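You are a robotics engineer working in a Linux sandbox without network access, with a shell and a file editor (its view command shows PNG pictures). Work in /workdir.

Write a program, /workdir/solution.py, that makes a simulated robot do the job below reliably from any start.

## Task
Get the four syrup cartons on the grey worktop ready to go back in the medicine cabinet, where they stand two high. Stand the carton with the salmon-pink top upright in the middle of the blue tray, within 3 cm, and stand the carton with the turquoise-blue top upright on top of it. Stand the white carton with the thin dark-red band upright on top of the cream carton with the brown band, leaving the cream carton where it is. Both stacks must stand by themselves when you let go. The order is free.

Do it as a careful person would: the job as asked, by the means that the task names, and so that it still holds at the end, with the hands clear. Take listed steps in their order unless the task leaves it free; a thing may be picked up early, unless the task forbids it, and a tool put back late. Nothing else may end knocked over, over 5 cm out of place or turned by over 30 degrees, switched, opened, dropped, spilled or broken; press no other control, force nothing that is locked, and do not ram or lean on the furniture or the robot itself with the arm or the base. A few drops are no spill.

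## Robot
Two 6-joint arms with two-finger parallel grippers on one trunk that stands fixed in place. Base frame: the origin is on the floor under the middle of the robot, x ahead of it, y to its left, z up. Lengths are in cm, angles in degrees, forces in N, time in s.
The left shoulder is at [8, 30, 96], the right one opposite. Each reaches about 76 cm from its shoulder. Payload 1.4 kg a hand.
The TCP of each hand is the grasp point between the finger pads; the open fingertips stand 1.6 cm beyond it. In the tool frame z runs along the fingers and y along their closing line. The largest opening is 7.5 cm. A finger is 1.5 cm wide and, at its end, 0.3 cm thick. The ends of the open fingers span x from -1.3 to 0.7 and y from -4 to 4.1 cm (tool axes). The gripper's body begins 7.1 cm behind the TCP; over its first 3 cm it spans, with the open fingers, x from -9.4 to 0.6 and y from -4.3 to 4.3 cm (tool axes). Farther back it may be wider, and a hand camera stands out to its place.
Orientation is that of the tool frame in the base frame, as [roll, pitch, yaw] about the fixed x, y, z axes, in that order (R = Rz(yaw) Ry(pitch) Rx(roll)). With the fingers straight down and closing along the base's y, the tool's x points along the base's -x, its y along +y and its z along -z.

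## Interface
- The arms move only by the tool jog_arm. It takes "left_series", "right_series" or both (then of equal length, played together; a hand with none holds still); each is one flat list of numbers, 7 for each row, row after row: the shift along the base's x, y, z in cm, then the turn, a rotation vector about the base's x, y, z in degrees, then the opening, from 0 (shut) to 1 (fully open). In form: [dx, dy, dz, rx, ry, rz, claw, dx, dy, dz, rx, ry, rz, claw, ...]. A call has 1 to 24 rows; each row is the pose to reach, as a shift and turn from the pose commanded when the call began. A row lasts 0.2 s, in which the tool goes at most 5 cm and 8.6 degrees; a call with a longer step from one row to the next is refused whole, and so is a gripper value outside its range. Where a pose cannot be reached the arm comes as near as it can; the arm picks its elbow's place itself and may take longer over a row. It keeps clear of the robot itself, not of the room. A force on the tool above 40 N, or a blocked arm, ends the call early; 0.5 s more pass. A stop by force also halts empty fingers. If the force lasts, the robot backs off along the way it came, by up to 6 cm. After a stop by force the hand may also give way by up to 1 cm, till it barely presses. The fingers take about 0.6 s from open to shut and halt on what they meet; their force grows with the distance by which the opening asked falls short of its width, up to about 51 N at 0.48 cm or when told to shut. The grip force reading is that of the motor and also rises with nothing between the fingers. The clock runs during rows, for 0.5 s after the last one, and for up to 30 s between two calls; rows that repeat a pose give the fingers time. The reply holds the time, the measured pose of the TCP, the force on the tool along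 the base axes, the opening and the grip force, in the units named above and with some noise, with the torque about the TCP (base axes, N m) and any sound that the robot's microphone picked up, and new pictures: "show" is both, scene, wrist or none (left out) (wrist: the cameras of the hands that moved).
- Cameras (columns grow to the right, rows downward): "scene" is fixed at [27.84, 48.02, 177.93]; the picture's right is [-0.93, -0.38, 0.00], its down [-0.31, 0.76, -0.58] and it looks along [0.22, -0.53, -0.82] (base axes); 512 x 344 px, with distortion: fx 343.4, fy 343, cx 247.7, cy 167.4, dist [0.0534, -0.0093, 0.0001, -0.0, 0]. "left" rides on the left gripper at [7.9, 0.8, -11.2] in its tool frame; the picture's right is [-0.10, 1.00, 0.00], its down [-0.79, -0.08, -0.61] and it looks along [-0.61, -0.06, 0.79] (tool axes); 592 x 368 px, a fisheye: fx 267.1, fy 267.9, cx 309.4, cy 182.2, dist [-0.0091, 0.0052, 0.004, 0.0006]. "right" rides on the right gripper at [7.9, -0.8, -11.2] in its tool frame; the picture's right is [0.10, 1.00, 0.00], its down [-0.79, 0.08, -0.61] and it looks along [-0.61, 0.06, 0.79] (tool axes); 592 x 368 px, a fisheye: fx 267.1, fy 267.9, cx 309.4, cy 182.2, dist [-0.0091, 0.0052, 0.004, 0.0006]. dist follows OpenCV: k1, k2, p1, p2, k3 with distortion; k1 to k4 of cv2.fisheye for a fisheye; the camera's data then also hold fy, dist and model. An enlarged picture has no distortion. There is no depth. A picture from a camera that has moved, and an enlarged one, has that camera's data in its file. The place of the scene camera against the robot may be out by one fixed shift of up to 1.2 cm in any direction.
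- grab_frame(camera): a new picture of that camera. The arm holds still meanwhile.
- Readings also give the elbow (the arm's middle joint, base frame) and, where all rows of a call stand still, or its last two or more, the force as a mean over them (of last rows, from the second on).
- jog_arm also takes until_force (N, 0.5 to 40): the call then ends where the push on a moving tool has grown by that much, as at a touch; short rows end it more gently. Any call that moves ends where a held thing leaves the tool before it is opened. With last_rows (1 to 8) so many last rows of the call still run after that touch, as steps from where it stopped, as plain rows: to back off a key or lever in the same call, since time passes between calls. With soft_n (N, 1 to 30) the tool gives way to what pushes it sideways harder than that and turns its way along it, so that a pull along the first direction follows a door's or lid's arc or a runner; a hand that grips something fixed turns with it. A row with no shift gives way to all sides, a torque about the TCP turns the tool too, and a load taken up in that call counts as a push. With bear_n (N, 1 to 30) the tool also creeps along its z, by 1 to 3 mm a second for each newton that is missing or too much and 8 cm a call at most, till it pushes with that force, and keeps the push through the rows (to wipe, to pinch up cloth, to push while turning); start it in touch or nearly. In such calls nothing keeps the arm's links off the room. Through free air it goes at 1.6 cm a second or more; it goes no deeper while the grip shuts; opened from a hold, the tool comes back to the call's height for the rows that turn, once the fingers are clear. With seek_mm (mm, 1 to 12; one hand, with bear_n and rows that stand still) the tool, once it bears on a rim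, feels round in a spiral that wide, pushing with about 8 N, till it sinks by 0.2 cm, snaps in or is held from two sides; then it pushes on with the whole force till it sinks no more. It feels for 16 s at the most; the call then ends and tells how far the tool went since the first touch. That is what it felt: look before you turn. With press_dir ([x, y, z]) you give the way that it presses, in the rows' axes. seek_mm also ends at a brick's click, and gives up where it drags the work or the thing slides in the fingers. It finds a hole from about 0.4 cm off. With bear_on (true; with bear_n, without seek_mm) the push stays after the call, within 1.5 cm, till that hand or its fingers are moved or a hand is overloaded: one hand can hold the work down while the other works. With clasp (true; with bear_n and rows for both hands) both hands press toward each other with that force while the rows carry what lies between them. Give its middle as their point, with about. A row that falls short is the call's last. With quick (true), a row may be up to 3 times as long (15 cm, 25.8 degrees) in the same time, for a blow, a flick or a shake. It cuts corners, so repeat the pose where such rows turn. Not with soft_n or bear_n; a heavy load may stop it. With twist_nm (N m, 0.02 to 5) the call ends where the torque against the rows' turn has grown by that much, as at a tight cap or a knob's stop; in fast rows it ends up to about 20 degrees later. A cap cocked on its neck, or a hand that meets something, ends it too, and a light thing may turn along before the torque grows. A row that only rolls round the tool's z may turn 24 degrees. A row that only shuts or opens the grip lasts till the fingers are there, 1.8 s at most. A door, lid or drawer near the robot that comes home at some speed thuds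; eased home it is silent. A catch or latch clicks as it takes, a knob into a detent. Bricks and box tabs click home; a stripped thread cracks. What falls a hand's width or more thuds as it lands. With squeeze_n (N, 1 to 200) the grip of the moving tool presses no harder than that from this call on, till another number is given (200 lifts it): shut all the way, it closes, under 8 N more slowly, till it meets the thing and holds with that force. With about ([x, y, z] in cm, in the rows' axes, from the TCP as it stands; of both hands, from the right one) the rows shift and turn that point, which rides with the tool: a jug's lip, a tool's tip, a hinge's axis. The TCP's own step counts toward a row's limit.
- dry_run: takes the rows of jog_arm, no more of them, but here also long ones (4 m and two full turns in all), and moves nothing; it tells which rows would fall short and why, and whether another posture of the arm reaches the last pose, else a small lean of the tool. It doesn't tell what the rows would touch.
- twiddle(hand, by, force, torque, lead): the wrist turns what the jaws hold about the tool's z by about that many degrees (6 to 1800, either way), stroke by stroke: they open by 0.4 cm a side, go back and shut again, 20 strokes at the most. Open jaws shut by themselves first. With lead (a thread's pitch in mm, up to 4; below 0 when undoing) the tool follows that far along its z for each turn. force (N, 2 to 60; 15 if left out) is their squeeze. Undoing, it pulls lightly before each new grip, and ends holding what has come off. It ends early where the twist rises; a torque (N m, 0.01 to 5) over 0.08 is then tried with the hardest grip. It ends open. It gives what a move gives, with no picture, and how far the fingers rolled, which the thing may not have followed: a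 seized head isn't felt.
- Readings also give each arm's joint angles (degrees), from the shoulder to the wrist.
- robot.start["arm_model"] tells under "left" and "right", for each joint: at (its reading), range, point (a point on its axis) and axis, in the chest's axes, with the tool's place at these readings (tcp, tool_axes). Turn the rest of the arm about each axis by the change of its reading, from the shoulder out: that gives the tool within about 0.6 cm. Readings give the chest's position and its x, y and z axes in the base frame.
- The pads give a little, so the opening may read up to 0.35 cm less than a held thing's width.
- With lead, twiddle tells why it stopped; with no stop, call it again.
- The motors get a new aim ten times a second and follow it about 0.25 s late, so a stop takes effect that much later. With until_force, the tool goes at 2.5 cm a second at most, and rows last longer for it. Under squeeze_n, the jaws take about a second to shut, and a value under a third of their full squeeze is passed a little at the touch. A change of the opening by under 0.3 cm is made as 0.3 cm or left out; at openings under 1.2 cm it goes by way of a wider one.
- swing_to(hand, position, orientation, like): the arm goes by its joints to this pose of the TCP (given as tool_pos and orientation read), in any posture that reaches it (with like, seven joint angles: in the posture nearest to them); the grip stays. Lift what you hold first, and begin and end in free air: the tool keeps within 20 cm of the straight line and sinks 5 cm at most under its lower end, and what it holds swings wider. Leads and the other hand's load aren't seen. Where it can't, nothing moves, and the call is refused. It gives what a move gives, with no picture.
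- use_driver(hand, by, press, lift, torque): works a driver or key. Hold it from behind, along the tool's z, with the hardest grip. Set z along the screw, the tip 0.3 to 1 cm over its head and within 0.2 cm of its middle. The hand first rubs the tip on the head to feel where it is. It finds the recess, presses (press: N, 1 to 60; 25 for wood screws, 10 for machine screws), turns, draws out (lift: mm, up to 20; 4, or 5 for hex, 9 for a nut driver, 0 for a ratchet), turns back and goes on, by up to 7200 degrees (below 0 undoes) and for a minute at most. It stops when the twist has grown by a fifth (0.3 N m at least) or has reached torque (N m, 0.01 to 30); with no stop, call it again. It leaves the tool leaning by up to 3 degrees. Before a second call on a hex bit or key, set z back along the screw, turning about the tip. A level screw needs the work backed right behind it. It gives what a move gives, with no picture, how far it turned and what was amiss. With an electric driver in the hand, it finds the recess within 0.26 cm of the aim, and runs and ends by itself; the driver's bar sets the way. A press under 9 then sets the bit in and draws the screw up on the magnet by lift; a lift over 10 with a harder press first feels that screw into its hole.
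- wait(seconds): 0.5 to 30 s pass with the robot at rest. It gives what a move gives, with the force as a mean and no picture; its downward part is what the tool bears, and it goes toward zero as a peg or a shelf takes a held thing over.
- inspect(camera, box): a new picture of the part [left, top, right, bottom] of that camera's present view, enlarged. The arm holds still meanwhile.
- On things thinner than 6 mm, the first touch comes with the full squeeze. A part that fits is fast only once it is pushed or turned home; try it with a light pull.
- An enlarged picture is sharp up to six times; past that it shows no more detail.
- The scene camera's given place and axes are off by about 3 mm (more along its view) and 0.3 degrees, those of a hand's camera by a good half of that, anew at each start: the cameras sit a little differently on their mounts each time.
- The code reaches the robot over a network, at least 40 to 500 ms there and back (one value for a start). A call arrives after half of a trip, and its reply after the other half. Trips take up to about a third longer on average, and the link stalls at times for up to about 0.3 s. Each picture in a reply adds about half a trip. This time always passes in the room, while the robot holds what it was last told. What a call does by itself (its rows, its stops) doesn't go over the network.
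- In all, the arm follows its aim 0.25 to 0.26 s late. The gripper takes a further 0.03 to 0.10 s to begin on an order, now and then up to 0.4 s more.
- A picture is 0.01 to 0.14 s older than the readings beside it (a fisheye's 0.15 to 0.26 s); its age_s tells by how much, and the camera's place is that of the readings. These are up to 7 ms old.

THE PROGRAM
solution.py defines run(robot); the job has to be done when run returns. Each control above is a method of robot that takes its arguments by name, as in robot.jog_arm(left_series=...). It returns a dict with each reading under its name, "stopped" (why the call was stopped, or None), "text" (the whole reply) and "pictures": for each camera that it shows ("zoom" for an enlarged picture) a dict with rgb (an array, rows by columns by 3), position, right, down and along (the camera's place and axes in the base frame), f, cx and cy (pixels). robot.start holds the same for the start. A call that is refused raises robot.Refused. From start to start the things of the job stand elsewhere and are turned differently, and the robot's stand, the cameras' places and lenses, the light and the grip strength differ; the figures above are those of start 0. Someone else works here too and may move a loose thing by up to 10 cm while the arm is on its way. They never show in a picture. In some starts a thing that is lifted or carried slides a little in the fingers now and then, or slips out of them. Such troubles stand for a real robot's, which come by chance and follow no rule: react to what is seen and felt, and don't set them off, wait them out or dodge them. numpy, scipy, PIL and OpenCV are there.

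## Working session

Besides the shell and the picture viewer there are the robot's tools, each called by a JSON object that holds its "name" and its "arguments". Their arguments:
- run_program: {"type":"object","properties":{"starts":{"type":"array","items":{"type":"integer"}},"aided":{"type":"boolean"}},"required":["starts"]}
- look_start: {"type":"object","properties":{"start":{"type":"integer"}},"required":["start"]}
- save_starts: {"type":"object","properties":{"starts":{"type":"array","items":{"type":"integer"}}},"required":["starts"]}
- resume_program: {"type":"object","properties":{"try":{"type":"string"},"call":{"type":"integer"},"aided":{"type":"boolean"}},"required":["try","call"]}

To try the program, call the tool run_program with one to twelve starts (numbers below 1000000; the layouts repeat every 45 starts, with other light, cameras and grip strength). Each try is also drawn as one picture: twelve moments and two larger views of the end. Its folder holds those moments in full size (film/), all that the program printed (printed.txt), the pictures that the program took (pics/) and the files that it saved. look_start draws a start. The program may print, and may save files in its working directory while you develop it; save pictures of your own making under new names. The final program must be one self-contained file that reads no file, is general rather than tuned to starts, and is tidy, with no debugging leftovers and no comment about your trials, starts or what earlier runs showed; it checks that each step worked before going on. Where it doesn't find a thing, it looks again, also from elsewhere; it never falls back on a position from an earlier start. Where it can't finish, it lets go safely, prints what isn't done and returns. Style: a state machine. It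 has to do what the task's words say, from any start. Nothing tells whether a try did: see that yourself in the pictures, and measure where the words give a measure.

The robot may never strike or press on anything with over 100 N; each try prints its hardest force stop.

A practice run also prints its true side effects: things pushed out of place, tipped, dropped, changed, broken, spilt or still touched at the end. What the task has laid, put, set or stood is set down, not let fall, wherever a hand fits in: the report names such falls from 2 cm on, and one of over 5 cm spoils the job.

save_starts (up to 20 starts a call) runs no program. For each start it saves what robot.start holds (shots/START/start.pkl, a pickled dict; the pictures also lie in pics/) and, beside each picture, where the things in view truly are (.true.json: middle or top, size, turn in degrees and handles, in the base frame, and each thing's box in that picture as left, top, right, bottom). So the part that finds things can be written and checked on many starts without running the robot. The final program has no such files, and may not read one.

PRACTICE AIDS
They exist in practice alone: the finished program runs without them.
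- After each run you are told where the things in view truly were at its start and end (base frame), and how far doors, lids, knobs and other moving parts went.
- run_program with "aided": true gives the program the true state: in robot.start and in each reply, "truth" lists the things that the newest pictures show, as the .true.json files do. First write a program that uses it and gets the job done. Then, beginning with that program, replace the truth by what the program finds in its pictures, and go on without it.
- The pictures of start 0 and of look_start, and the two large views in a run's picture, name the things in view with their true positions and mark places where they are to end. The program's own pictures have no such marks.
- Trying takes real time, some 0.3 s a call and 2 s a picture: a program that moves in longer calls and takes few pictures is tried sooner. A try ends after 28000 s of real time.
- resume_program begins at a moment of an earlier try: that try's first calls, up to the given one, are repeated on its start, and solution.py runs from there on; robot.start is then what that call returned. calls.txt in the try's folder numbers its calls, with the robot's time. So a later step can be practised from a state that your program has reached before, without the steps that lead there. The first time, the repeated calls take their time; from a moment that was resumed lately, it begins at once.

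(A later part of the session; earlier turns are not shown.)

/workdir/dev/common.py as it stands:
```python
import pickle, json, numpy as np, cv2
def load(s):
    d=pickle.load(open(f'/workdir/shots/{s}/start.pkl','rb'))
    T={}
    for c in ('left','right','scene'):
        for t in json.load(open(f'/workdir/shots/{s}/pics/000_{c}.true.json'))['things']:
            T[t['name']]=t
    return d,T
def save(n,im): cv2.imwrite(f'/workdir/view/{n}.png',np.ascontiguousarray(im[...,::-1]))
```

{"name": "run_program", "arguments": {"starts": [1,2,3,5,6,7,9,11,24,29,38,40], "aided": true}}

```text
start 1: the program ran to its end; ended at 27 s after 16 calls; force stops 0; side effects: none; picture: runs/006_start1/film.png
truly, at the start (base frame, cm): vitamin C syrup carton middle [57.3, -12.4, 92.7], turned 67.0 degrees; blue stock tray top [82.8, -17.7, 87.3], turned 171.0 degrees; multivitamin carton middle [64.7, -36.3, 92.5], turned -48.0 degrees; allergy syrup carton middle [53.8, 16.1, 92.3], turned -104.0 degrees; cough syrup carton middle [59.2, -3.6, 92.3], turned 62.0 degrees; top supply chest drawer middle [64.2, -10.0, 74.4], slid to 0.0 (shut 0.0, open 44.5); second supply chest drawer middle [64.2, -10.0, 60.9], slid to 0.0 (shut 0.0, open 44.5); blue stock tray middle [82.8, -17.7, 89.5], turned 171.0 degrees
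truly, at the end (base frame, cm): vitamin C syrup carton middle [57.3, -12.4, 92.7], turned 67.0 degrees; blue stock tray top [82.8, -17.7, 87.3], turned 171.0 degrees; multivitamin carton middle [64.7, -36.3, 92.5], turned -48.0 degrees; allergy syrup carton middle [53.8, 16.1, 92.3], turned -104.0 degrees; cough syrup carton middle [59.2, -3.6, 92.3], turned 62.0 degrees
truly, parts that move: top supply chest drawer slides from 0 (shut) to 445 (open) mm: 0 at the start, 0 to 0 on the way, 0 at the end; second supply chest drawer slides from 0 (shut) to 445 (open) mm: 0 at the start, 0 to 0 on the way, 0 at the end
1 t 1.9 left [ 39.47  29.98 101.  ] err [-0.16 -0.06 -0.61] [ 0.1  0.9 -0.1] F [3.6, -0.4, -0.5] open 7.51 0.1 None []
2 t 4.3 left [ 24  31 106] err [0.41 0.01 0.22] [ 0.1 -0.4  0.1] F [2.0, 0.3, 2.2] open 7.51 0.0 None []
3 t 6.5 right [ 39.88 -30.03 101.  ] err [ 0.16  0.04 -0.13] [ 0.   0.3 -0.3] F [2.0, 0.6, 0.0] open 7.51 0.0 None []
4 t 8.9 right [ 24 -31 106] err [ 0.27 -0.01  0.21] [-0.1 -0.8  0.2] F [0.4, -1.1, 1.1] open 7.51 0.0 None []
11 t 13.9 left [ 34  22 110] err [-0.56  0.06 -0.27] [0.2 0.8 0.5] F [-3.3, 1.1, -2.0] open 7.51 0.0 None []
12 t 16.2 left [ 44  15 108] err [-0.22  0.02  0.52] [-0.3 -0.4 -0.3] F [-0.2, 0.4, 1.4] open 7.51 0.1 None []
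13 t 19.4 left [ 24  31 106] err [0.32 0.03 0.14] [ 0.3 -0.8  0.3] F [1.7, 0.4, 1.7] open 7.51 0.1 None []
14 t 21.8 right [ 34 -22 110] err [-0.18 -0.16 -0.04] [-0.3  0.2 -0.6] F [-1.7, -0.7, -2.8] open 7.51 0.0 None []
15 t 24.1 right [ 44 -15 108] err [-0.23 -0.12  0.33] [0.  0.1 0.4] F [-1.1, -1.7, -0.1] open 7.51 0.1 None []
16 t 27.3 right [ 24 -31 106] err [0.1  0.1  0.23] [-0.2 -0.4 -0.3] F [1.1, 0.7, 1.0] open 7.51 0.0 None []

start 2: the program ran to its end; ended at 30 s after 16 calls; force stops 0; side effects: none; picture: runs/006_start2/film.png
truly, at the start (base frame, cm): vitamin C syrup carton middle [54.4, -8.5, 92.7], turned -132.0 degrees; blue stock tray top [76.9, 2.3, 87.3], turned 21.0 degrees; multivitamin carton middle [65.7, -21.8, 92.5], turned -180.0 degrees; allergy syrup carton middle [55.0, 13.0, 92.3], turned -69.0 degrees; cough syrup carton middle [56.9, 5.6, 92.3], turned -79.0 degrees; top supply chest drawer middle [74.2, -5.0, 74.4], slid to 0.0 (shut 0.0, open 44.5)
truly, at the end (base frame, cm): vitamin C syrup carton middle [54.4, -8.5, 92.7], turned -132.0 degrees; blue stock tray top [76.9, 2.3, 87.3], turned 21.0 degrees; multivitamin carton middle [65.7, -21.8, 92.5], turned -180.0 degrees; allergy syrup carton middle [55.0, 13.0, 92.3], turned -69.0 degrees; cough syrup carton middle [56.9, 5.6, 92.3], turned -79.0 degrees
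truly, parts that move: top supply chest drawer slides from 0 (shut) to 445 (open) mm: 0 at the start, 0 to 0 on the way, 0 at the end
1 t 2.1 left [ 39.68  29.83 101.  ] err [-0.03 -0.02 -0.43] [-0.1  1.  -0.2] F [-1.7, 0.0, -1.7] open 7.49 0.1 None []
2 t 4.6 left [ 24  31 106] err [ 0.1  -0.17  0.4 ] [ 0.3 -0.7  0.3] F [0.8, -0.6, 1.4] open 7.49 0.0 None []
3 t 6.9 right [ 39.8  -30.01 101.  ] err [ 0.05  0.03 -0.33] [-0.2  0.5  0.3] F [3.4, 0.1, 0.4] open 7.49 0.0 None []
4 t 9.5 right [ 24 -31 106] err [ 0.31 -0.11  0.15] [-0.1 -0.6 -0.1] F [1.1, 1.9, 1.5] open 7.49 0.0 None []
11 t 15.6 left [ 34  22 110] err [-0.29  0.3  -0.08] [0.2 0.7 0.7] F [-2.6, 1.0, -2.7] open 7.49 0.1 None []
12 t 18.2 left [ 44  15 108] err [-0.19  0.16  0.36] [-0.2 -0.  -0.1] F [1.1, -0.2, 1.5] open 7.49 0.0 None []
13 t 21.6 left [ 24  31 106] err [0.27 0.07 0.25] [ 0.2 -0.6  0.1] F [1.5, -1.5, 1.1] open 7.49 0.1 None []
14 t 24.1 right [ 34 -22 110] err [-0.26 -0.19 -0.13] [-0.1  0.4 -0.8] F [-2.6, -0.9, -3.0] open 7.49 0.1 None []
15 t 26.6 right [ 44 -15 108] err [-0.06 -0.06  0.29] [-0.1 -0.   0.1] F [-0.9, -1.3, 0.8] open 7.49 0.0 None []
16 t 29.9 right [ 24 -31 106] err [ 0.37 -0.12  0.21] [-0.  -0.7 -0.1] F [2.1, 0.9, 1.5] open 7.49 0.2 None []

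start 3: the program ran to its end; ended at 23 s after 16 calls; force stops 0; side effects: none; picture: runs/006_start3/film.png
truly, at the start (base frame, cm): vitamin C syrup carton middle [38.4, -14.6, 92.7], turned 92.0 degrees; blue stock tray top [66.3, 10.2, 87.3], turned -40.0 degrees; multivitamin carton middle [46.5, -23.8, 92.5], turned 173.0 degrees; allergy syrup carton middle [39.1, 8.1, 92.3], turned -88.0 degrees; cough syrup carton middle [45.7, 4.3, 92.3], turned 1.0 degrees; blue stock tray middle [66.3, 10.2, 89.5], turned -40.0 degrees; top supply chest drawer middle [59.2, -5.0, 74.4], slid to 0.0 (shut 0.0, open 44.5)
truly, at the end (base frame, cm): vitamin C syrup carton middle [38.4, -14.6, 92.7], turned 92.0 degrees; blue stock tray top [66.3, 10.2, 87.3], turned -40.0 degrees; multivitamin carton middle [46.5, -23.8, 92.5], turned 173.0 degrees; allergy syrup carton middle [39.1, 8.1, 92.3], turned -88.0 degrees; cough syrup carton middle [45.7, 4.3, 92.3], turned 1.0 degrees
truly, parts that move: top supply chest drawer slides from 0 (shut) to 445 (open) mm: 0 at the start, 0 to 0 on the way, 0 at the end
1 t 2.0 left [ 39.62  29.92 101.  ] err [ 0.09 -0.02 -0.53] [ 0.3  0.7 -0.1] F [2.0, -0.7, -0.3] open 7.52 0.1 None []
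2 t 4.4 left [ 24  31 106] err [ 0.4  -0.15  0.17] [ 0.3 -0.4 -0.1] F [0.8, -0.5, 0.8] open 7.52 0.0 None []
3 t 6.4 right [ 30.69 -30.04 101.  ] err [ 0.08  0.06 -0.26] [0.1 1.  0. ] F [0.5, -0.2, -2.1] open 7.52 0.1 None []
4 t 8.2 right [ 24 -31 106] err [-0.1  -0.09  0.02] [-0.5  0.5 -0.4] F [1.8, 1.0, 2.7] open 7.52 0.0 None []
11 t 11.3 left [ 34  22 110] err [-0.3   0.35 -0.24] [0.2 0.5 0.6] F [-1.0, 1.1, -2.3] open 7.52 0.0 None []
12 t 13.4 left [ 44  15 108] err [-0.08  0.08  0.15] [-0.1 -0.2 -0.1] F [0.2, 1.2, 2.7] open 7.52 0.0 None []
13 t 16.2 left [ 24  31 106] err [0.4  0.2  0.32] [ 0.2 -0.8 -0. ] F [1.2, -1.4, 1.1] open 7.52 0.0 None []
14 t 18.4 right [ 34 -22 110] err [-0.14 -0.34 -0.41] [-0.2  0.1 -0.4] F [-2.5, -0.7, -2.9] open 7.52 0.0 None []
15 t 20.5 right [ 44 -15 108] err [ 0.02 -0.37  0.26] [-0.  -0.1 -0.2] F [-3.1, -1.0, -1.9] open 7.52 0.0 None []
16 t 23.4 right [ 24 -31 106] err [0.16 0.17 0.16] [-0.1 -0.4  0.1] F [0.3, 0.7, 1.6] open 7.52 0.0 None []

start 5: the program ran to its end; ended at 24 s after 16 calls; force stops 0; side effects: none; picture: runs/006_start5/film.png
truly, at the start (base frame, cm): vitamin C syrup carton middle [51.7, -23.4, 92.7], turned 73.0 degrees; blue stock tray top [79.6, -13.5, 87.3], turned -153.0 degrees; multivitamin carton middle [54.8, -34.1, 92.5], turned 129.0 degrees; allergy syrup carton middle [66.1, 9.5, 92.3], turned 138.0 degrees; cough syrup carton middle [50.3, 0.7, 92.3], turned -18.0 degrees; top supply chest drawer middle [59.2, -10.0, 74.4], slid to 0.0 (shut 0.0, open 44.5); second supply chest drawer middle [59.2, -10.0, 60.9], slid to 0.0 (shut 0.0, open 44.5)
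truly, at the end (base frame, cm): vitamin C syrup carton middle [51.7, -23.4, 92.7], turned 73.0 degrees; blue stock tray top [79.6, -13.5, 87.3], turned -153.0 degrees; multivitamin carton middle [54.8, -34.1, 92.5], turned 129.0 degrees; allergy syrup carton middle [66.1, 9.5, 92.3], turned 138.0 degrees; cough syrup carton middle [50.3, 0.7, 92.3], turned -18.0 degrees
truly, parts that move: top supply chest drawer slides from 0 (shut) to 445 (open) mm: 0 at the start, 0 to 0 on the way, 0 at the end; second supply chest drawer slides from 0 (shut) to 445 (open) mm: 0 at the start, 0 to 0 on the way, 0 at the end
1 t 2.0 left [ 39.76  30.18 101.  ] err [-0.06 -0.03 -0.78] [ 0.2  0.9 -0.1] F [0.4, 0.2, -1.3] open 7.49 0.0 None []
2 t 4.2 left [ 24  31 106] err [0.23 0.01 0.09] [ 0.4 -0.3 -0. ] F [1.1, -1.4, 1.2] open 7.49 0.1 None []
3 t 6.3 right [ 30.63 -30.05 101.  ] err [-0.12 -0.05 -0.17] [ 0.2  0.8 -0.2] F [-1.1, 0.7, -2.3] open 7.49 0.0 None []
4 t 8.1 right [ 24 -31 106] err [0.03 0.05 0.14] [-0.4  0.3 -0.2] F [0.0, 1.0, 2.2] open 7.49 0.0 None []
11 t 11.6 left [ 34  22 110] err [0.07 0.15 0.22] [ 0.  -0.1  0.5] F [-2.8, 0.1, -3.7] open 7.49 0.0 None []
12 t 13.7 left [ 44  15 108] err [-0.23  0.32  0.6 ] [-0.3 -0.4 -0.1] F [-0.2, 0.5, 0.9] open 7.49 0.1 None []
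13 t 16.6 left [ 24  31 106] err [ 0.21 -0.12  0.16] [ 0.1 -0.8  0.2] F [1.8, -1.3, 2.5] open 7.49 0.0 None []
14 t 18.9 right [ 34 -22 110] err [-0.47  0.06 -0.34] [-0.3  0.7 -0.6] F [-1.8, -1.9, -3.0] open 7.49 0.0 None []
15 t 21.0 right [ 44 -15 108] err [-0.17 -0.01  0.2 ] [ 0.1 -0.2  0.4] F [-0.4, -0.3, 2.6] open 7.49 0.1 None []
16 t 23.9 right [ 24 -31 106] err [0.24 0.07 0.15] [-0.2 -0.6 -0.1] F [1.5, 0.3, 2.4] open 7.49 0.1 None []

start 6: the program ran to its end; ended at 30 s after 16 calls; force stops 0; side effects: none; picture: runs/006_start6/film.png
truly, at the start (base frame, cm): vitamin C syrup carton middle [57.5, -4.4, 92.7], turned -89.0 degrees; blue stock tray top [76.3, -5.2, 87.3], turned 12.0 degrees; multivitamin carton middle [50.4, -23.3, 92.5], turned -7.0 degrees; allergy syrup carton middle [44.2, 11.5, 92.3], turned 88.0 degrees; cough syrup carton middle [47.2, 0.4, 92.3], turned 136.0 degrees; top supply chest drawer middle [64.2, -5.0, 74.4], slid to 0.0 (shut 0.0, open 44.5)
truly, at the end (base frame, cm): vitamin C syrup carton middle [57.5, -4.4, 92.7], turned -89.0 degrees; blue stock tray top [76.3, -5.2, 87.3], turned 12.0 degrees; multivitamin carton middle [50.4, -23.3, 92.5], turned -7.0 degrees; allergy syrup carton middle [44.2, 11.5, 92.3], turned 88.0 degrees; cough syrup carton middle [47.2, 0.4, 92.3], turned 136.0 degrees
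truly, parts that move: top supply chest drawer slides from 0 (shut) to 445 (open) mm: 0 at the start, 0 to 0 on the way, 0 at the end
1 t 2.1 left [ 39.69  30.05 101.  ] err [-0.02 -0.09 -0.62] [-0.4  0.7 -0. ] F [-0.6, 0.2, -2.6] open 7.49 0.0 None []
2 t 4.6 left [ 24  31 106] err [ 0.5  -0.16  0.36] [ 0.1 -0.6  0.2] F [1.3, -1.0, 0.9] open 7.49 0.0 None []
3 t 6.9 right [ 30.66 -30.   101.  ] err [-0.02  0.07 -0.48] [0.3 0.8 0.1] F [-0.8, -1.7, -2.0] open 7.49 0.1 None []
4 t 9.0 right [ 24 -31 106] err [ 0.02 -0.02  0.25] [-0.1 -0.2 -0.1] F [1.3, 0.7, 2.4] open 7.49 0.0 None []
11 t 15.2 left [ 34  22 110] err [-0.44  0.3  -0.29] [-0.   0.3  0.7] F [-3.1, 0.9, -2.2] open 7.49 0.0 None []
12 t 17.7 left [ 44  15 108] err [-0.16  0.    0.15] [ 0.1  0.3 -0.1] F [-0.4, 1.3, 0.5] open 7.49 0.0 None []
13 t 21.1 left [ 24  31 106] err [ 0.18 -0.08  0.02] [ 0.3 -0.5  0. ] F [1.6, -0.8, 2.2] open 7.49 0.0 None []
14 t 23.7 right [ 34 -22 110] err [-0.01 -0.22 -0.07] [-0.   0.  -0.6] F [-2.6, -0.6, -2.4] open 7.49 0.0 None []
15 t 26.2 right [ 44 -15 108] err [-0.14 -0.27  0.42] [ 0.1 -0.2  0.4] F [-0.3, -0.6, 0.7] open 7.49 0.0 None []
16 t 29.5 right [ 24 -31 106] err [0.01 0.18 0.21] [-0.2 -0.3 -0.2] F [1.8, 1.2, 1.9] open 7.49 0.1 None []

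start 7: the program ran to its end; ended at 26 s after 16 calls; force stops 0; side effects: none; picture: runs/006_start7/film.png
truly, at the start (base frame, cm): vitamin C syrup carton middle [51.3, -20.1, 92.7], turned -38.0 degrees; blue stock tray top [75.3, -12.1, 87.3], turned -169.0 degrees; multivitamin carton middle [45.0, -30.0, 92.5], turned 128.0 degrees; allergy syrup carton middle [55.6, 19.8, 92.3], turned -104.0 degrees; cough syrup carton middle [53.2, -1.3, 92.3], turned 172.0 degrees; top supply chest drawer middle [54.2, -5.0, 74.4], slid to 0.0 (shut 0.0, open 44.5); second supply chest drawer middle [54.2, -5.0, 60.9], slid to 0.0 (shut 0.0, open 44.5)
truly, at the end (base frame, cm): vitamin C syrup carton middle [51.3, -20.1, 92.7], turned -38.0 degrees; blue stock tray top [75.3, -12.1, 87.3], turned -169.0 degrees; multivitamin carton middle [45.0, -30.0, 92.5], turned 128.0 degrees; allergy syrup carton middle [55.6, 19.8, 92.3], turned -104.0 degrees; cough syrup carton middle [53.2, -1.3, 92.3], turned 172.0 degrees
truly, parts that move: top supply chest drawer slides from 0 (shut) to 445 (open) mm: 0 at the start, 0 to 0 on the way, 0 at the end; second supply chest drawer slides from 0 (shut) to 445 (open) mm: 0 at the start, 0 to 0 on the way, 0 at the end
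1 t 2.1 left [ 39.86  30.31 101.  ] err [ 0.09  0.01 -0.49] [0.3 0.7 0.2] F [-0.7, 0.1, -1.6] open 7.5 0.0 None []
2 t 4.4 left [ 24  31 106] err [0.09 0.01 0.13] [ 0.2 -0.4  0.3] F [-0.1, -2.0, 1.8] open 7.5 0.0 None []
3 t 6.6 right [ 30.64 -30.19 101.  ] err [ 0.   -0.1  -0.34] [-0.2  0.7 -0.1] F [1.1, 1.4, -1.6] open 7.5 0.0 None []
4 t 8.5 right [ 24 -31 106] err [ 0.07  0.05 -0.05] [-0.2 -0.1 -0.2] F [0.8, 1.2, 1.8] open 7.5 0.0 None []
11 t 13.1 left [ 34  22 110] err [-0.1   0.15 -0.09] [0.2 0.  0.5] F [-2.0, 0.6, -2.9] open 7.5 0.1 None []
12 t 15.4 left [ 44  15 108] err [-0.23  0.14  0.4 ] [-0.2 -0.4 -0.2] F [0.4, 1.2, 2.1] open 7.5 0.0 None []
13 t 18.5 left [ 24  31 106] err [ 0.3  -0.02  0.24] [ 0.1 -0.3  0.1] F [1.8, -0.9, 1.8] open 7.5 0.0 None []
14 t 20.8 right [ 34 -22 110] err [-0.44 -0.25 -0.23] [-0.2  0.5 -0.5] F [-2.4, -1.2, -3.8] open 7.5 0.1 None []
15 t 23.1 right [ 44 -15 108] err [-0.15 -0.07  0.47] [ 0.2 -0.4  0.3] F [-0.5, -1.0, 1.1] open 7.5 0.0 None []
16 t 26.2 right [ 24 -31 106] err [0.21 0.01 0.08] [-0.1 -0.3 -0.3] F [1.1, 0.6, 1.3] open 7.5 0.1 None []

start 9: the program ran to its end; ended at 23 s after 16 calls; force stops 0; side effects: none; picture: runs/006_start9/film.png
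truly, at the start (base frame, cm): vitamin C syrup carton middle [44.4, -3.6, 92.7], turned -179.0 degrees; blue stock tray top [80.0, -10.4, 87.3], turned -169.0 degrees; multivitamin carton middle [57.4, -27.5, 92.5], turned -178.0 degrees; allergy syrup carton middle [51.1, 13.4, 92.3], turned 119.0 degrees; cough syrup carton middle [62.7, -7.6, 92.3], turned -90.0 degrees; top supply chest drawer middle [59.2, -5.0, 74.4], slid to 0.0 (shut 0.0, open 44.5)
truly, at the end (base frame, cm): vitamin C syrup carton middle [44.4, -3.6, 92.7], turned -179.0 degrees; blue stock tray top [80.0, -10.4, 87.3], turned -169.0 degrees; multivitamin carton middle [57.4, -27.5, 92.5], turned -178.0 degrees; allergy syrup carton middle [51.1, 13.4, 92.3], turned 119.0 degrees; cough syrup carton middle [62.7, -7.6, 92.3], turned -90.0 degrees
truly, parts that move: top supply chest drawer slides from 0 (shut) to 445 (open) mm: 0 at the start, 0 to 0 on the way, 0 at the end
1 t 2.0 left [ 39.75  29.89 101.  ] err [ 0.24 -0.09 -0.42] [ 0.   0.5 -0.3] F [1.1, 0.2, -0.9] open 7.5 0.1 None []
2 t 4.2 left [ 24  31 106] err [0.32 0.04 0.21] [ 0.2 -0.4  0.3] F [0.2, -1.2, 1.2] open 7.5 0.1 None []
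3 t 6.2 right [ 30.83 -30.04 101.  ] err [-0.1  -0.02 -0.2 ] [-0.3  0.9  0.3] F [0.0, 0.3, -1.6] open 7.5 0.1 None []
4 t 8.0 right [ 24 -31 106] err [-0.07 -0.03  0.18] [-0.1  0.3 -0.2] F [0.7, 0.1, 1.8] open 7.5 0.0 None []
11 t 11.2 left [ 34  22 110] err [-0.11  0.23 -0.17] [0.1 0.3 0.7] F [-2.9, 1.9, -3.7] open 7.5 0.1 None []
12 t 13.2 left [ 44  15 108] err [-0.24  0.26  0.3 ] [-0.2 -0.1 -0.1] F [-1.1, 0.3, 1.6] open 7.5 0.0 None []
13 t 16.1 left [ 24  31 106] err [0.19 0.15 0.24] [ 0.3 -0.7  0.2] F [1.3, -1.5, 1.4] open 7.5 0.0 None []
14 t 18.3 right [ 34 -22 110] err [-0.24 -0.26 -0.09] [ 0.   0.1 -0.8] F [-2.7, -1.0, -3.3] open 7.5 0.1 None []
15 t 20.4 right [ 44 -15 108] err [-0.15 -0.25  0.46] [ 0.4 -0.2  0.3] F [-0.5, -0.4, 1.6] open 7.5 0.0 None []
16 t 23.2 right [ 24 -31 106] err [0.2  0.2  0.22] [-0.1 -0.6 -0. ] F [2.2, 2.0, 2.1] open 7.5 0.0 None []

start 11: the program ran to its end; ended at 26 s after 16 calls; force stops 0; side effects: none; picture: runs/006_start11/film.png
truly, at the start (base frame, cm): vitamin C syrup carton middle [52.8, -21.9, 92.7], turned -138.0 degrees; blue stock tray top [78.7, 6.4, 87.3], turned 171.0 degrees; multivitamin carton middle [53.1, -32.2, 92.5], turned 24.0 degrees; allergy syrup carton middle [60.7, 21.0, 92.3], turned 54.0 degrees; cough syrup carton middle [49.1, -6.9, 92.3], turned -113.0 degrees; top supply chest drawer middle [64.2, -5.0, 74.4], slid to 0.0 (shut 0.0, open 44.5); second supply chest drawer middle [64.2, -5.0, 60.9], slid to 0.0 (shut 0.0, open 44.5)
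truly, at the end (base frame, cm): vitamin C syrup carton middle [52.8, -21.9, 92.7], turned -138.0 degrees; blue stock tray top [78.7, 6.4, 87.3], turned 171.0 degrees; multivitamin carton middle [53.1, -32.2, 92.5], turned 24.0 degrees; allergy syrup carton middle [60.7, 21.0, 92.3], turned 54.0 degrees; cough syrup carton middle [49.1, -6.9, 92.3], turned -113.0 degrees
truly, parts that move: top supply chest drawer slides from 0 (shut) to 445 (open) mm: 0 at the start, 0 to 0 on the way, 0 at the end; second supply chest drawer slides from 0 (shut) to 445 (open) mm: 0 at the start, 0 to 0 on the way, 0 at the end
1 t 2.0 left [ 39.83  29.98 101.  ] err [ 0.   -0.09 -0.4 ] [ 0.2  0.7 -0.2] F [-0.3, -0.5, -1.5] open 7.51 0.1 None []
2 t 4.3 left [ 24  31 106] err [0.09 0.08 0.11] [0.2 0.  0.1] F [1.6, -0.4, 2.7] open 7.51 0.1 None []
3 t 6.5 right [ 39.97 -30.12 101.  ] err [-0.04 -0.01 -0.44] [-0.3  0.9  0.2] F [-0.9, -0.4, -1.5] open 7.51 0.0 None []
4 t 8.8 right [ 24 -31 106] err [0.11 0.03 0.16] [-0.1 -0.3 -0. ] F [0.9, 1.4, 0.7] open 7.51 0.0 None []
11 t 13.0 left [ 34  22 110] err [-0.16  0.26 -0.07] [0.3 0.  0.9] F [-2.5, 1.1, -2.7] open 7.51 0.1 None []
12 t 15.2 left [ 44  15 108] err [-0.22  0.09  0.39] [ 0.  -0.2 -0.5] F [-1.3, 1.5, 1.0] open 7.51 0.1 None []
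13 t 18.2 left [ 24  31 106] err [ 0.27 -0.06  0.23] [ 0.2 -0.4 -0. ] F [-0.2, -2.5, 0.4] open 7.51 0.0 None []
14 t 20.6 right [ 34 -22 110] err [-0.14 -0.08 -0.07] [ 0.   0.  -0.2] F [-2.5, -0.3, -3.7] open 7.51 0.0 None []
15 t 22.8 right [ 44 -15 108] err [-0.21 -0.16  0.41] [ 0.2 -0.4  0.1] F [-0.4, -0.7, 0.7] open 7.51 0.0 None []
16 t 25.8 right [ 24 -31 106] err [0.07 0.12 0.09] [-0.1 -0.3 -0. ] F [0.9, -0.5, -0.6] open 7.51 0.0 None []

start 24: the program ran to its end; ended at 22 s after 16 calls; force stops 0; side effects: none; picture: runs/006_start24/film.png
truly, at the start (base frame, cm): vitamin C syrup carton middle [67.0, -21.0, 92.7], turned -151.0 degrees; blue stock tray top [72.4, 0.5, 87.3], turned 170.0 degrees; multivitamin carton middle [51.1, -26.1, 92.5], turned -20.0 degrees; allergy syrup carton middle [53.0, 15.4, 92.3], turned -4.0 degrees; cough syrup carton middle [56.7, -3.7, 92.3], turned -84.0 degrees; blue stock tray middle [72.4, 0.5, 89.5], turned 170.0 degrees
truly, at the end (base frame, cm): vitamin C syrup carton middle [67.0, -21.0, 92.7], turned -151.0 degrees; blue stock tray top [72.4, 0.5, 87.3], turned 170.0 degrees; multivitamin carton middle [51.1, -26.1, 92.5], turned -20.0 degrees; allergy syrup carton middle [53.0, 15.4, 92.3], turned -4.0 degrees; cough syrup carton middle [56.7, -3.7, 92.3], turned -84.0 degrees
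truly, parts that move: top supply chest drawer slides from 0 (shut) to 445 (open) mm: 0 at the start, 0 to 0 on the way, 0 at the end
1 t 2.0 left [ 39.35  29.72 101.  ] err [-0.08  0.   -0.61] [-0.2  1.2 -0.1] F [0.6, 0.2, -1.5] open 7.51 0.0 None []
2 t 4.1 left [ 24  31 106] err [0.25 0.1  0.12] [ 0.3 -0.5 -0.1] F [1.1, -1.4, 2.1] open 7.51 0.2 None []
3 t 6.1 right [ 30.65 -30.09 101.  ] err [ 0.05 -0.03 -0.22] [-0.3  0.4  0.2] F [-2.2, 0.2, -2.1] open 7.51 0.0 None []
4 t 7.9 right [ 24 -31 106] err [0.14 0.03 0.07] [-0.2 -0.1 -0.3] F [1.7, 1.2, 2.5] open 7.51 0.0 None []
11 t 10.6 left [ 34  22 110] err [-0.21  0.19 -0.22] [0.4 0.8 0.5] F [-2.7, 1.8, -3.2] open 7.51 0.1 None []
12 t 12.6 left [ 44  15 108] err [-0.05  0.15  0.3 ] [-0.3 -0.1 -0.3] F [-0.1, 1.0, 1.4] open 7.51 0.0 None []
13 t 15.4 left [ 24  31 106] err [ 0.12 -0.09  0.05] [ 0.1 -0.4  0.3] F [1.0, -2.2, 2.7] open 7.51 0.0 None []
14 t 17.5 right [ 34 -22 110] err [-0.28 -0.23 -0.12] [-0.3  0.3 -0.3] F [-3.6, -1.3, -5.1] open 7.51 0.0 None []
15 t 19.5 right [ 44 -15 108] err [-0.03 -0.13  0.21] [ 0.1 -0.1  0.3] F [-0.8, -1.1, 0.0] open 7.51 0.0 None []
16 t 22.3 right [ 24 -31 106] err [ 0.25 -0.02  0.18] [-0.2 -0.4 -0.2] F [0.7, 1.6, 2.3] open 7.51 0.2 None []

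start 29: the program ran to its end; ended at 28 s after 16 calls; force stops 0; side effects: none; picture: runs/006_start29/film.png
truly, at the start (base frame, cm): vitamin C syrup carton middle [39.8, -18.2, 92.7], turned 104.0 degrees; blue stock tray top [70.8, -22.9, 87.3], turned 91.0 degrees; multivitamin carton middle [42.4, -32.3, 92.5], turned -42.0 degrees; allergy syrup carton middle [41.6, -7.1, 92.3], turned 69.0 degrees; cough syrup carton middle [47.3, -19.6, 92.3], turned -91.0 degrees; top supply chest drawer middle [59.2, -10.0, 74.4], slid to 0.0 (shut 0.0, open 44.5); blue stock tray middle [70.8, -22.9, 89.5], turned 91.0 degrees
truly, at the end (base frame, cm): vitamin C syrup carton middle [39.8, -18.2, 92.7], turned 104.0 degrees; blue stock tray top [70.8, -22.9, 87.3], turned 91.0 degrees; multivitamin carton middle [42.4, -32.3, 92.5], turned -42.0 degrees; allergy syrup carton middle [41.6, -7.1, 92.3], turned 69.0 degrees; cough syrup carton middle [47.3, -19.6, 92.3], turned -91.0 degrees
truly, parts that move: top supply chest drawer slides from 0 (shut) to 445 (open) mm: 0 at the start, 0 to 0 on the way, 0 at the end
1 t 2.1 left [ 39.3   29.82 101.  ] err [ 0.02  0.04 -0.38] [-0.2  0.5 -0.1] F [2.6, 0.1, -0.3] open 7.5 0.0 None []
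2 t 4.5 left [ 24  31 106] err [0.41 0.05 0.29] [ 0.2 -0.8  0.1] F [1.7, -3.3, 2.0] open 7.5 0.0 None []
3 t 6.7 right [ 29.31 -37.64 101.  ] err [ 0.05  0.03 -0.3 ] [-0.2  1.   0.2] F [-0.5, 1.2, -0.9] open 7.5 0.0 None []
4 t 8.7 right [ 24 -31 106] err [ 0.17 -0.09  0.16] [0.2 0.1 0.2] F [1.2, -1.4, 2.6] open 7.5 0.1 None []
11 t 13.9 left [ 34  22 110] err [-0.22  0.2  -0.19] [0.5 0.7 0.3] F [-2.3, -0.2, -2.9] open 7.5 0.0 None []
12 t 16.3 left [ 44  15 108] err [-0.12  0.1   0.31] [-0.1 -0.1  0. ] F [1.2, -0.3, 1.8] open 7.5 0.0 None []
13 t 19.4 left [ 24  31 106] err [ 0.29 -0.03  0.12] [ 0.2 -0.6  0.1] F [1.0, -1.6, 1.4] open 7.5 0.0 None []
14 t 21.8 right [ 34 -22 110] err [-0.17 -0.17 -0.12] [-0.2  0.2 -0.4] F [-2.4, -0.4, -3.3] open 7.5 0.0 None []
15 t 24.2 right [ 44 -15 108] err [-0.17 -0.14  0.46] [ 0.2 -0.4  0.4] F [-0.4, -1.5, 1.1] open 7.5 0.0 None []
16 t 27.4 right [ 24 -31 106] err [ 0.21 -0.05  0.23] [-0.3 -0.3 -0. ] F [2.0, 1.2, 1.9] open 7.5 0.1 None []

start 38: the program ran to its end; ended at 22 s after 16 calls; force stops 0; side effects: none; picture: runs/006_start38/film.png
truly, at the start (base frame, cm): vitamin C syrup carton middle [55.8, -11.9, 92.7], turned -39.0 degrees; blue stock tray top [70.8, 0.5, 87.3], turned -176.0 degrees; multivitamin carton middle [44.6, -19.2, 92.5], turned -26.0 degrees; allergy syrup carton middle [53.3, 11.0, 92.3], turned 108.0 degrees; cough syrup carton middle [46.9, -4.4, 92.3], turned 30.0 degrees; top supply chest drawer middle [54.2, -5.0, 74.4], slid to 0.0 (shut 0.0, open 44.5); blue stock tray middle [70.8, 0.5, 89.5], turned -176.0 degrees; second supply chest drawer middle [54.2, -5.0, 60.9], slid to 0.0 (shut 0.0, open 44.5)
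truly, at the end (base frame, cm): vitamin C syrup carton middle [55.8, -11.9, 92.7], turned -39.0 degrees; blue stock tray top [70.8, 0.5, 87.3], turned -176.0 degrees; multivitamin carton middle [44.6, -19.2, 92.5], turned -26.0 degrees; allergy syrup carton middle [53.3, 11.0, 92.3], turned 108.0 degrees; cough syrup carton middle [46.9, -4.4, 92.3], turned 30.0 degrees
truly, parts that move: top supply chest drawer slides from 0 (shut) to 445 (open) mm: 0 at the start, 0 to 0 on the way, 0 at the end; second supply chest drawer slides from 0 (shut) to 445 (open) mm: 0 at the start, 0 to 0 on the way, 0 at the end
1 t 2.0 left [ 39.77  29.88 101.  ] err [-0.02 -0.03 -0.55] [ 0.4  0.5 -0.2] F [1.0, -0.4, -1.1] open 7.5 0.1 None []
2 t 4.1 left [ 24  31 106] err [ 0.4  -0.04  0.33] [ 0.1 -0.5  0.2] F [1.5, -1.4, 2.2] open 7.5 0.1 None []
3 t 6.1 right [ 30.71 -30.24 101.  ] err [ 0.   -0.07 -0.44] [-0.1  0.9 -0. ] F [0.1, -0.1, -3.1] open 7.5 0.1 None []
4 t 7.9 right [ 24 -31 106] err [0.04 0.12 0.2 ] [-0.2  0.1 -0.1] F [1.6, 1.1, 3.3] open 7.5 0.1 None []
11 t 10.6 left [ 34  22 110] err [-0.26  0.31 -0.21] [0.3 0.3 0.6] F [-1.1, 1.7, -3.3] open 7.5 0.1 None []
12 t 12.6 left [ 44  15 108] err [-0.11  0.2   0.34] [ 0.1 -0.3 -0.2] F [-0.6, 1.1, 0.2] open 7.5 0.1 None []
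13 t 15.4 left [ 24  31 106] err [0.22 0.14 0.05] [ 0.2 -0.4  0.2] F [-0.1, -0.3, 0.2] open 7.5 0.1 None []
14 t 17.6 right [ 34 -22 110] err [-0.1   0.03  0.06] [-0.   0.  -0.7] F [-1.8, -1.1, -3.2] open 7.5 0.1 None []
15 t 19.5 right [ 44 -15 108] err [-0.07  0.    0.47] [ 0.1 -0.5  0.1] F [0.6, -1.3, 1.6] open 7.5 0.1 None []
16 t 22.4 right [ 24 -31 106] err [0.16 0.05 0.03] [-0.2 -0.4 -0.1] F [0.9, 1.0, 1.3] open 7.5 0.0 None []

start 40: the program ran to its end; ended at 19 s after 14 calls; force stops 0; side effects: none; picture: runs/006_start40/film.png
truly, at the start (base frame, cm): vitamin C syrup carton middle [45.4, -20.9, 92.7], turned 119.0 degrees; blue stock tray top [69.5, -33.6, 87.3], turned -45.0 degrees; multivitamin carton middle [35.2, -49.2, 92.5], turned -166.0 degrees; allergy syrup carton middle [49.8, 1.0, 92.3], turned 8.0 degrees; cough syrup carton middle [39.0, -31.1, 92.3], turned 43.0 degrees
truly, at the end (base frame, cm): vitamin C syrup carton middle [45.4, -20.9, 92.7], turned 119.0 degrees; blue stock tray top [69.5, -33.6, 87.3], turned -45.0 degrees; multivitamin carton middle [35.2, -49.2, 92.5], turned -166.0 degrees; allergy syrup carton middle [49.8, 1.0, 92.3], turned 8.0 degrees; cough syrup carton middle [39.0, -31.1, 92.3], turned 43.0 degrees; top supply chest drawer middle [54.2, -25.0, 74.4], slid to 0.0 (shut 0.0, open 44.5)
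truly, parts that move: top supply chest drawer slides from 0 (shut) to 445 (open) mm: 0 at the start, 0 to 0 on the way, 0 at the end
1 t 2.0 left [ 24  31 106] err [ 0.06 -0.07  0.17] [0.1 0.1 0.1] F [0.6, -1.9, 2.5] open 7.49 0.0 None []
IK! right 1 6 [-33.1  -4.4  94.8  86.    2.1  12.4]
2 t 4.1 right [ 24 -31 106] err [-0.03 -0.01  0.1 ] [0.1 0.  0.2] F [0.7, -1.7, 2.8] open 7.49 0.1 None []
9 t 6.8 left [ 34  22 110] err [-0.41  0.25 -0.26] [0.3 0.6 0.8] F [-3.2, 1.7, -2.6] open 7.49 0.0 None []
10 t 8.8 left [ 44  15 108] err [-0.15  0.12  0.38] [-0.3 -0.3 -0.1] F [-0.1, 0.3, 1.0] open 7.49 0.1 None []
11 t 11.6 left [ 24  31 106] err [0.27 0.07 0.15] [ 0.3 -0.6  0.3] F [2.0, -1.9, 1.8] open 7.49 0.1 None []
12 t 13.8 right [ 34 -22 110] err [-0.2  -0.14 -0.18] [-0.2  0.5 -0.7] F [-2.3, -1.6, -2.9] open 7.49 0.1 None []
13 t 15.8 right [ 44 -15 108] err [-0.12 -0.13  0.36] [ 0.1 -0.3  0.3] F [-0.8, -1.0, 0.7] open 7.49 0.1 None []
14 t 18.6 right [ 24 -31 106] err [ 0.32 -0.01  0.18] [-0.3 -0.5 -0.3] F [1.4, 0.6, 1.6] open 7.49 0.0 None []
```

```bash
cd /workdir/dev; cat >> common.py <<'E'
import glob,sys
def runlog(path): return pickle.load(open(path+'/log.pkl','rb'))
def truth_of(log):
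    T={}
    for e in log:
        for t in e[1].get('truth',[]): T.setdefault(t['name'],t)
    return T
def tile(ims,n,size=None):
    size=size or (ims[0].shape[1],ims[0].shape[0])
    ims=[cv2.resize(i,size,interpolation=cv2.INTER_AREA) if (i.shape[1],i.shape[0])!=size else i for i in ims]
    while len(ims)%n: ims.append(np.zeros_like(ims[0]))
    return np.vstack([np.hstack(ims[i:i+n]) for i in range(0,len(ims),n)])
E
python3 -c "
from common import *
ims=[];sc=[];hd=[]
for p in sorted(glob.glob('../runs/006_*')):
    L=runlog(p)
    for tag,r,_ in L:
        if 'allergy' in tag: ims.append(r['pictures']['zoom']['rgb'])
        if tag=='scene': sc.append(r['pictures']['scene']['rgb'])
        if tag=='go right' and r.get('pictures'): hd.append(r['pictures']['right']['rgb'])
save('a',tile(ims,4,(400,270))); save('b',tile(sc,4,(400,270))); save('c',tile(hd[:6],3,(520,323)))
"
```

```text
(no output)
```

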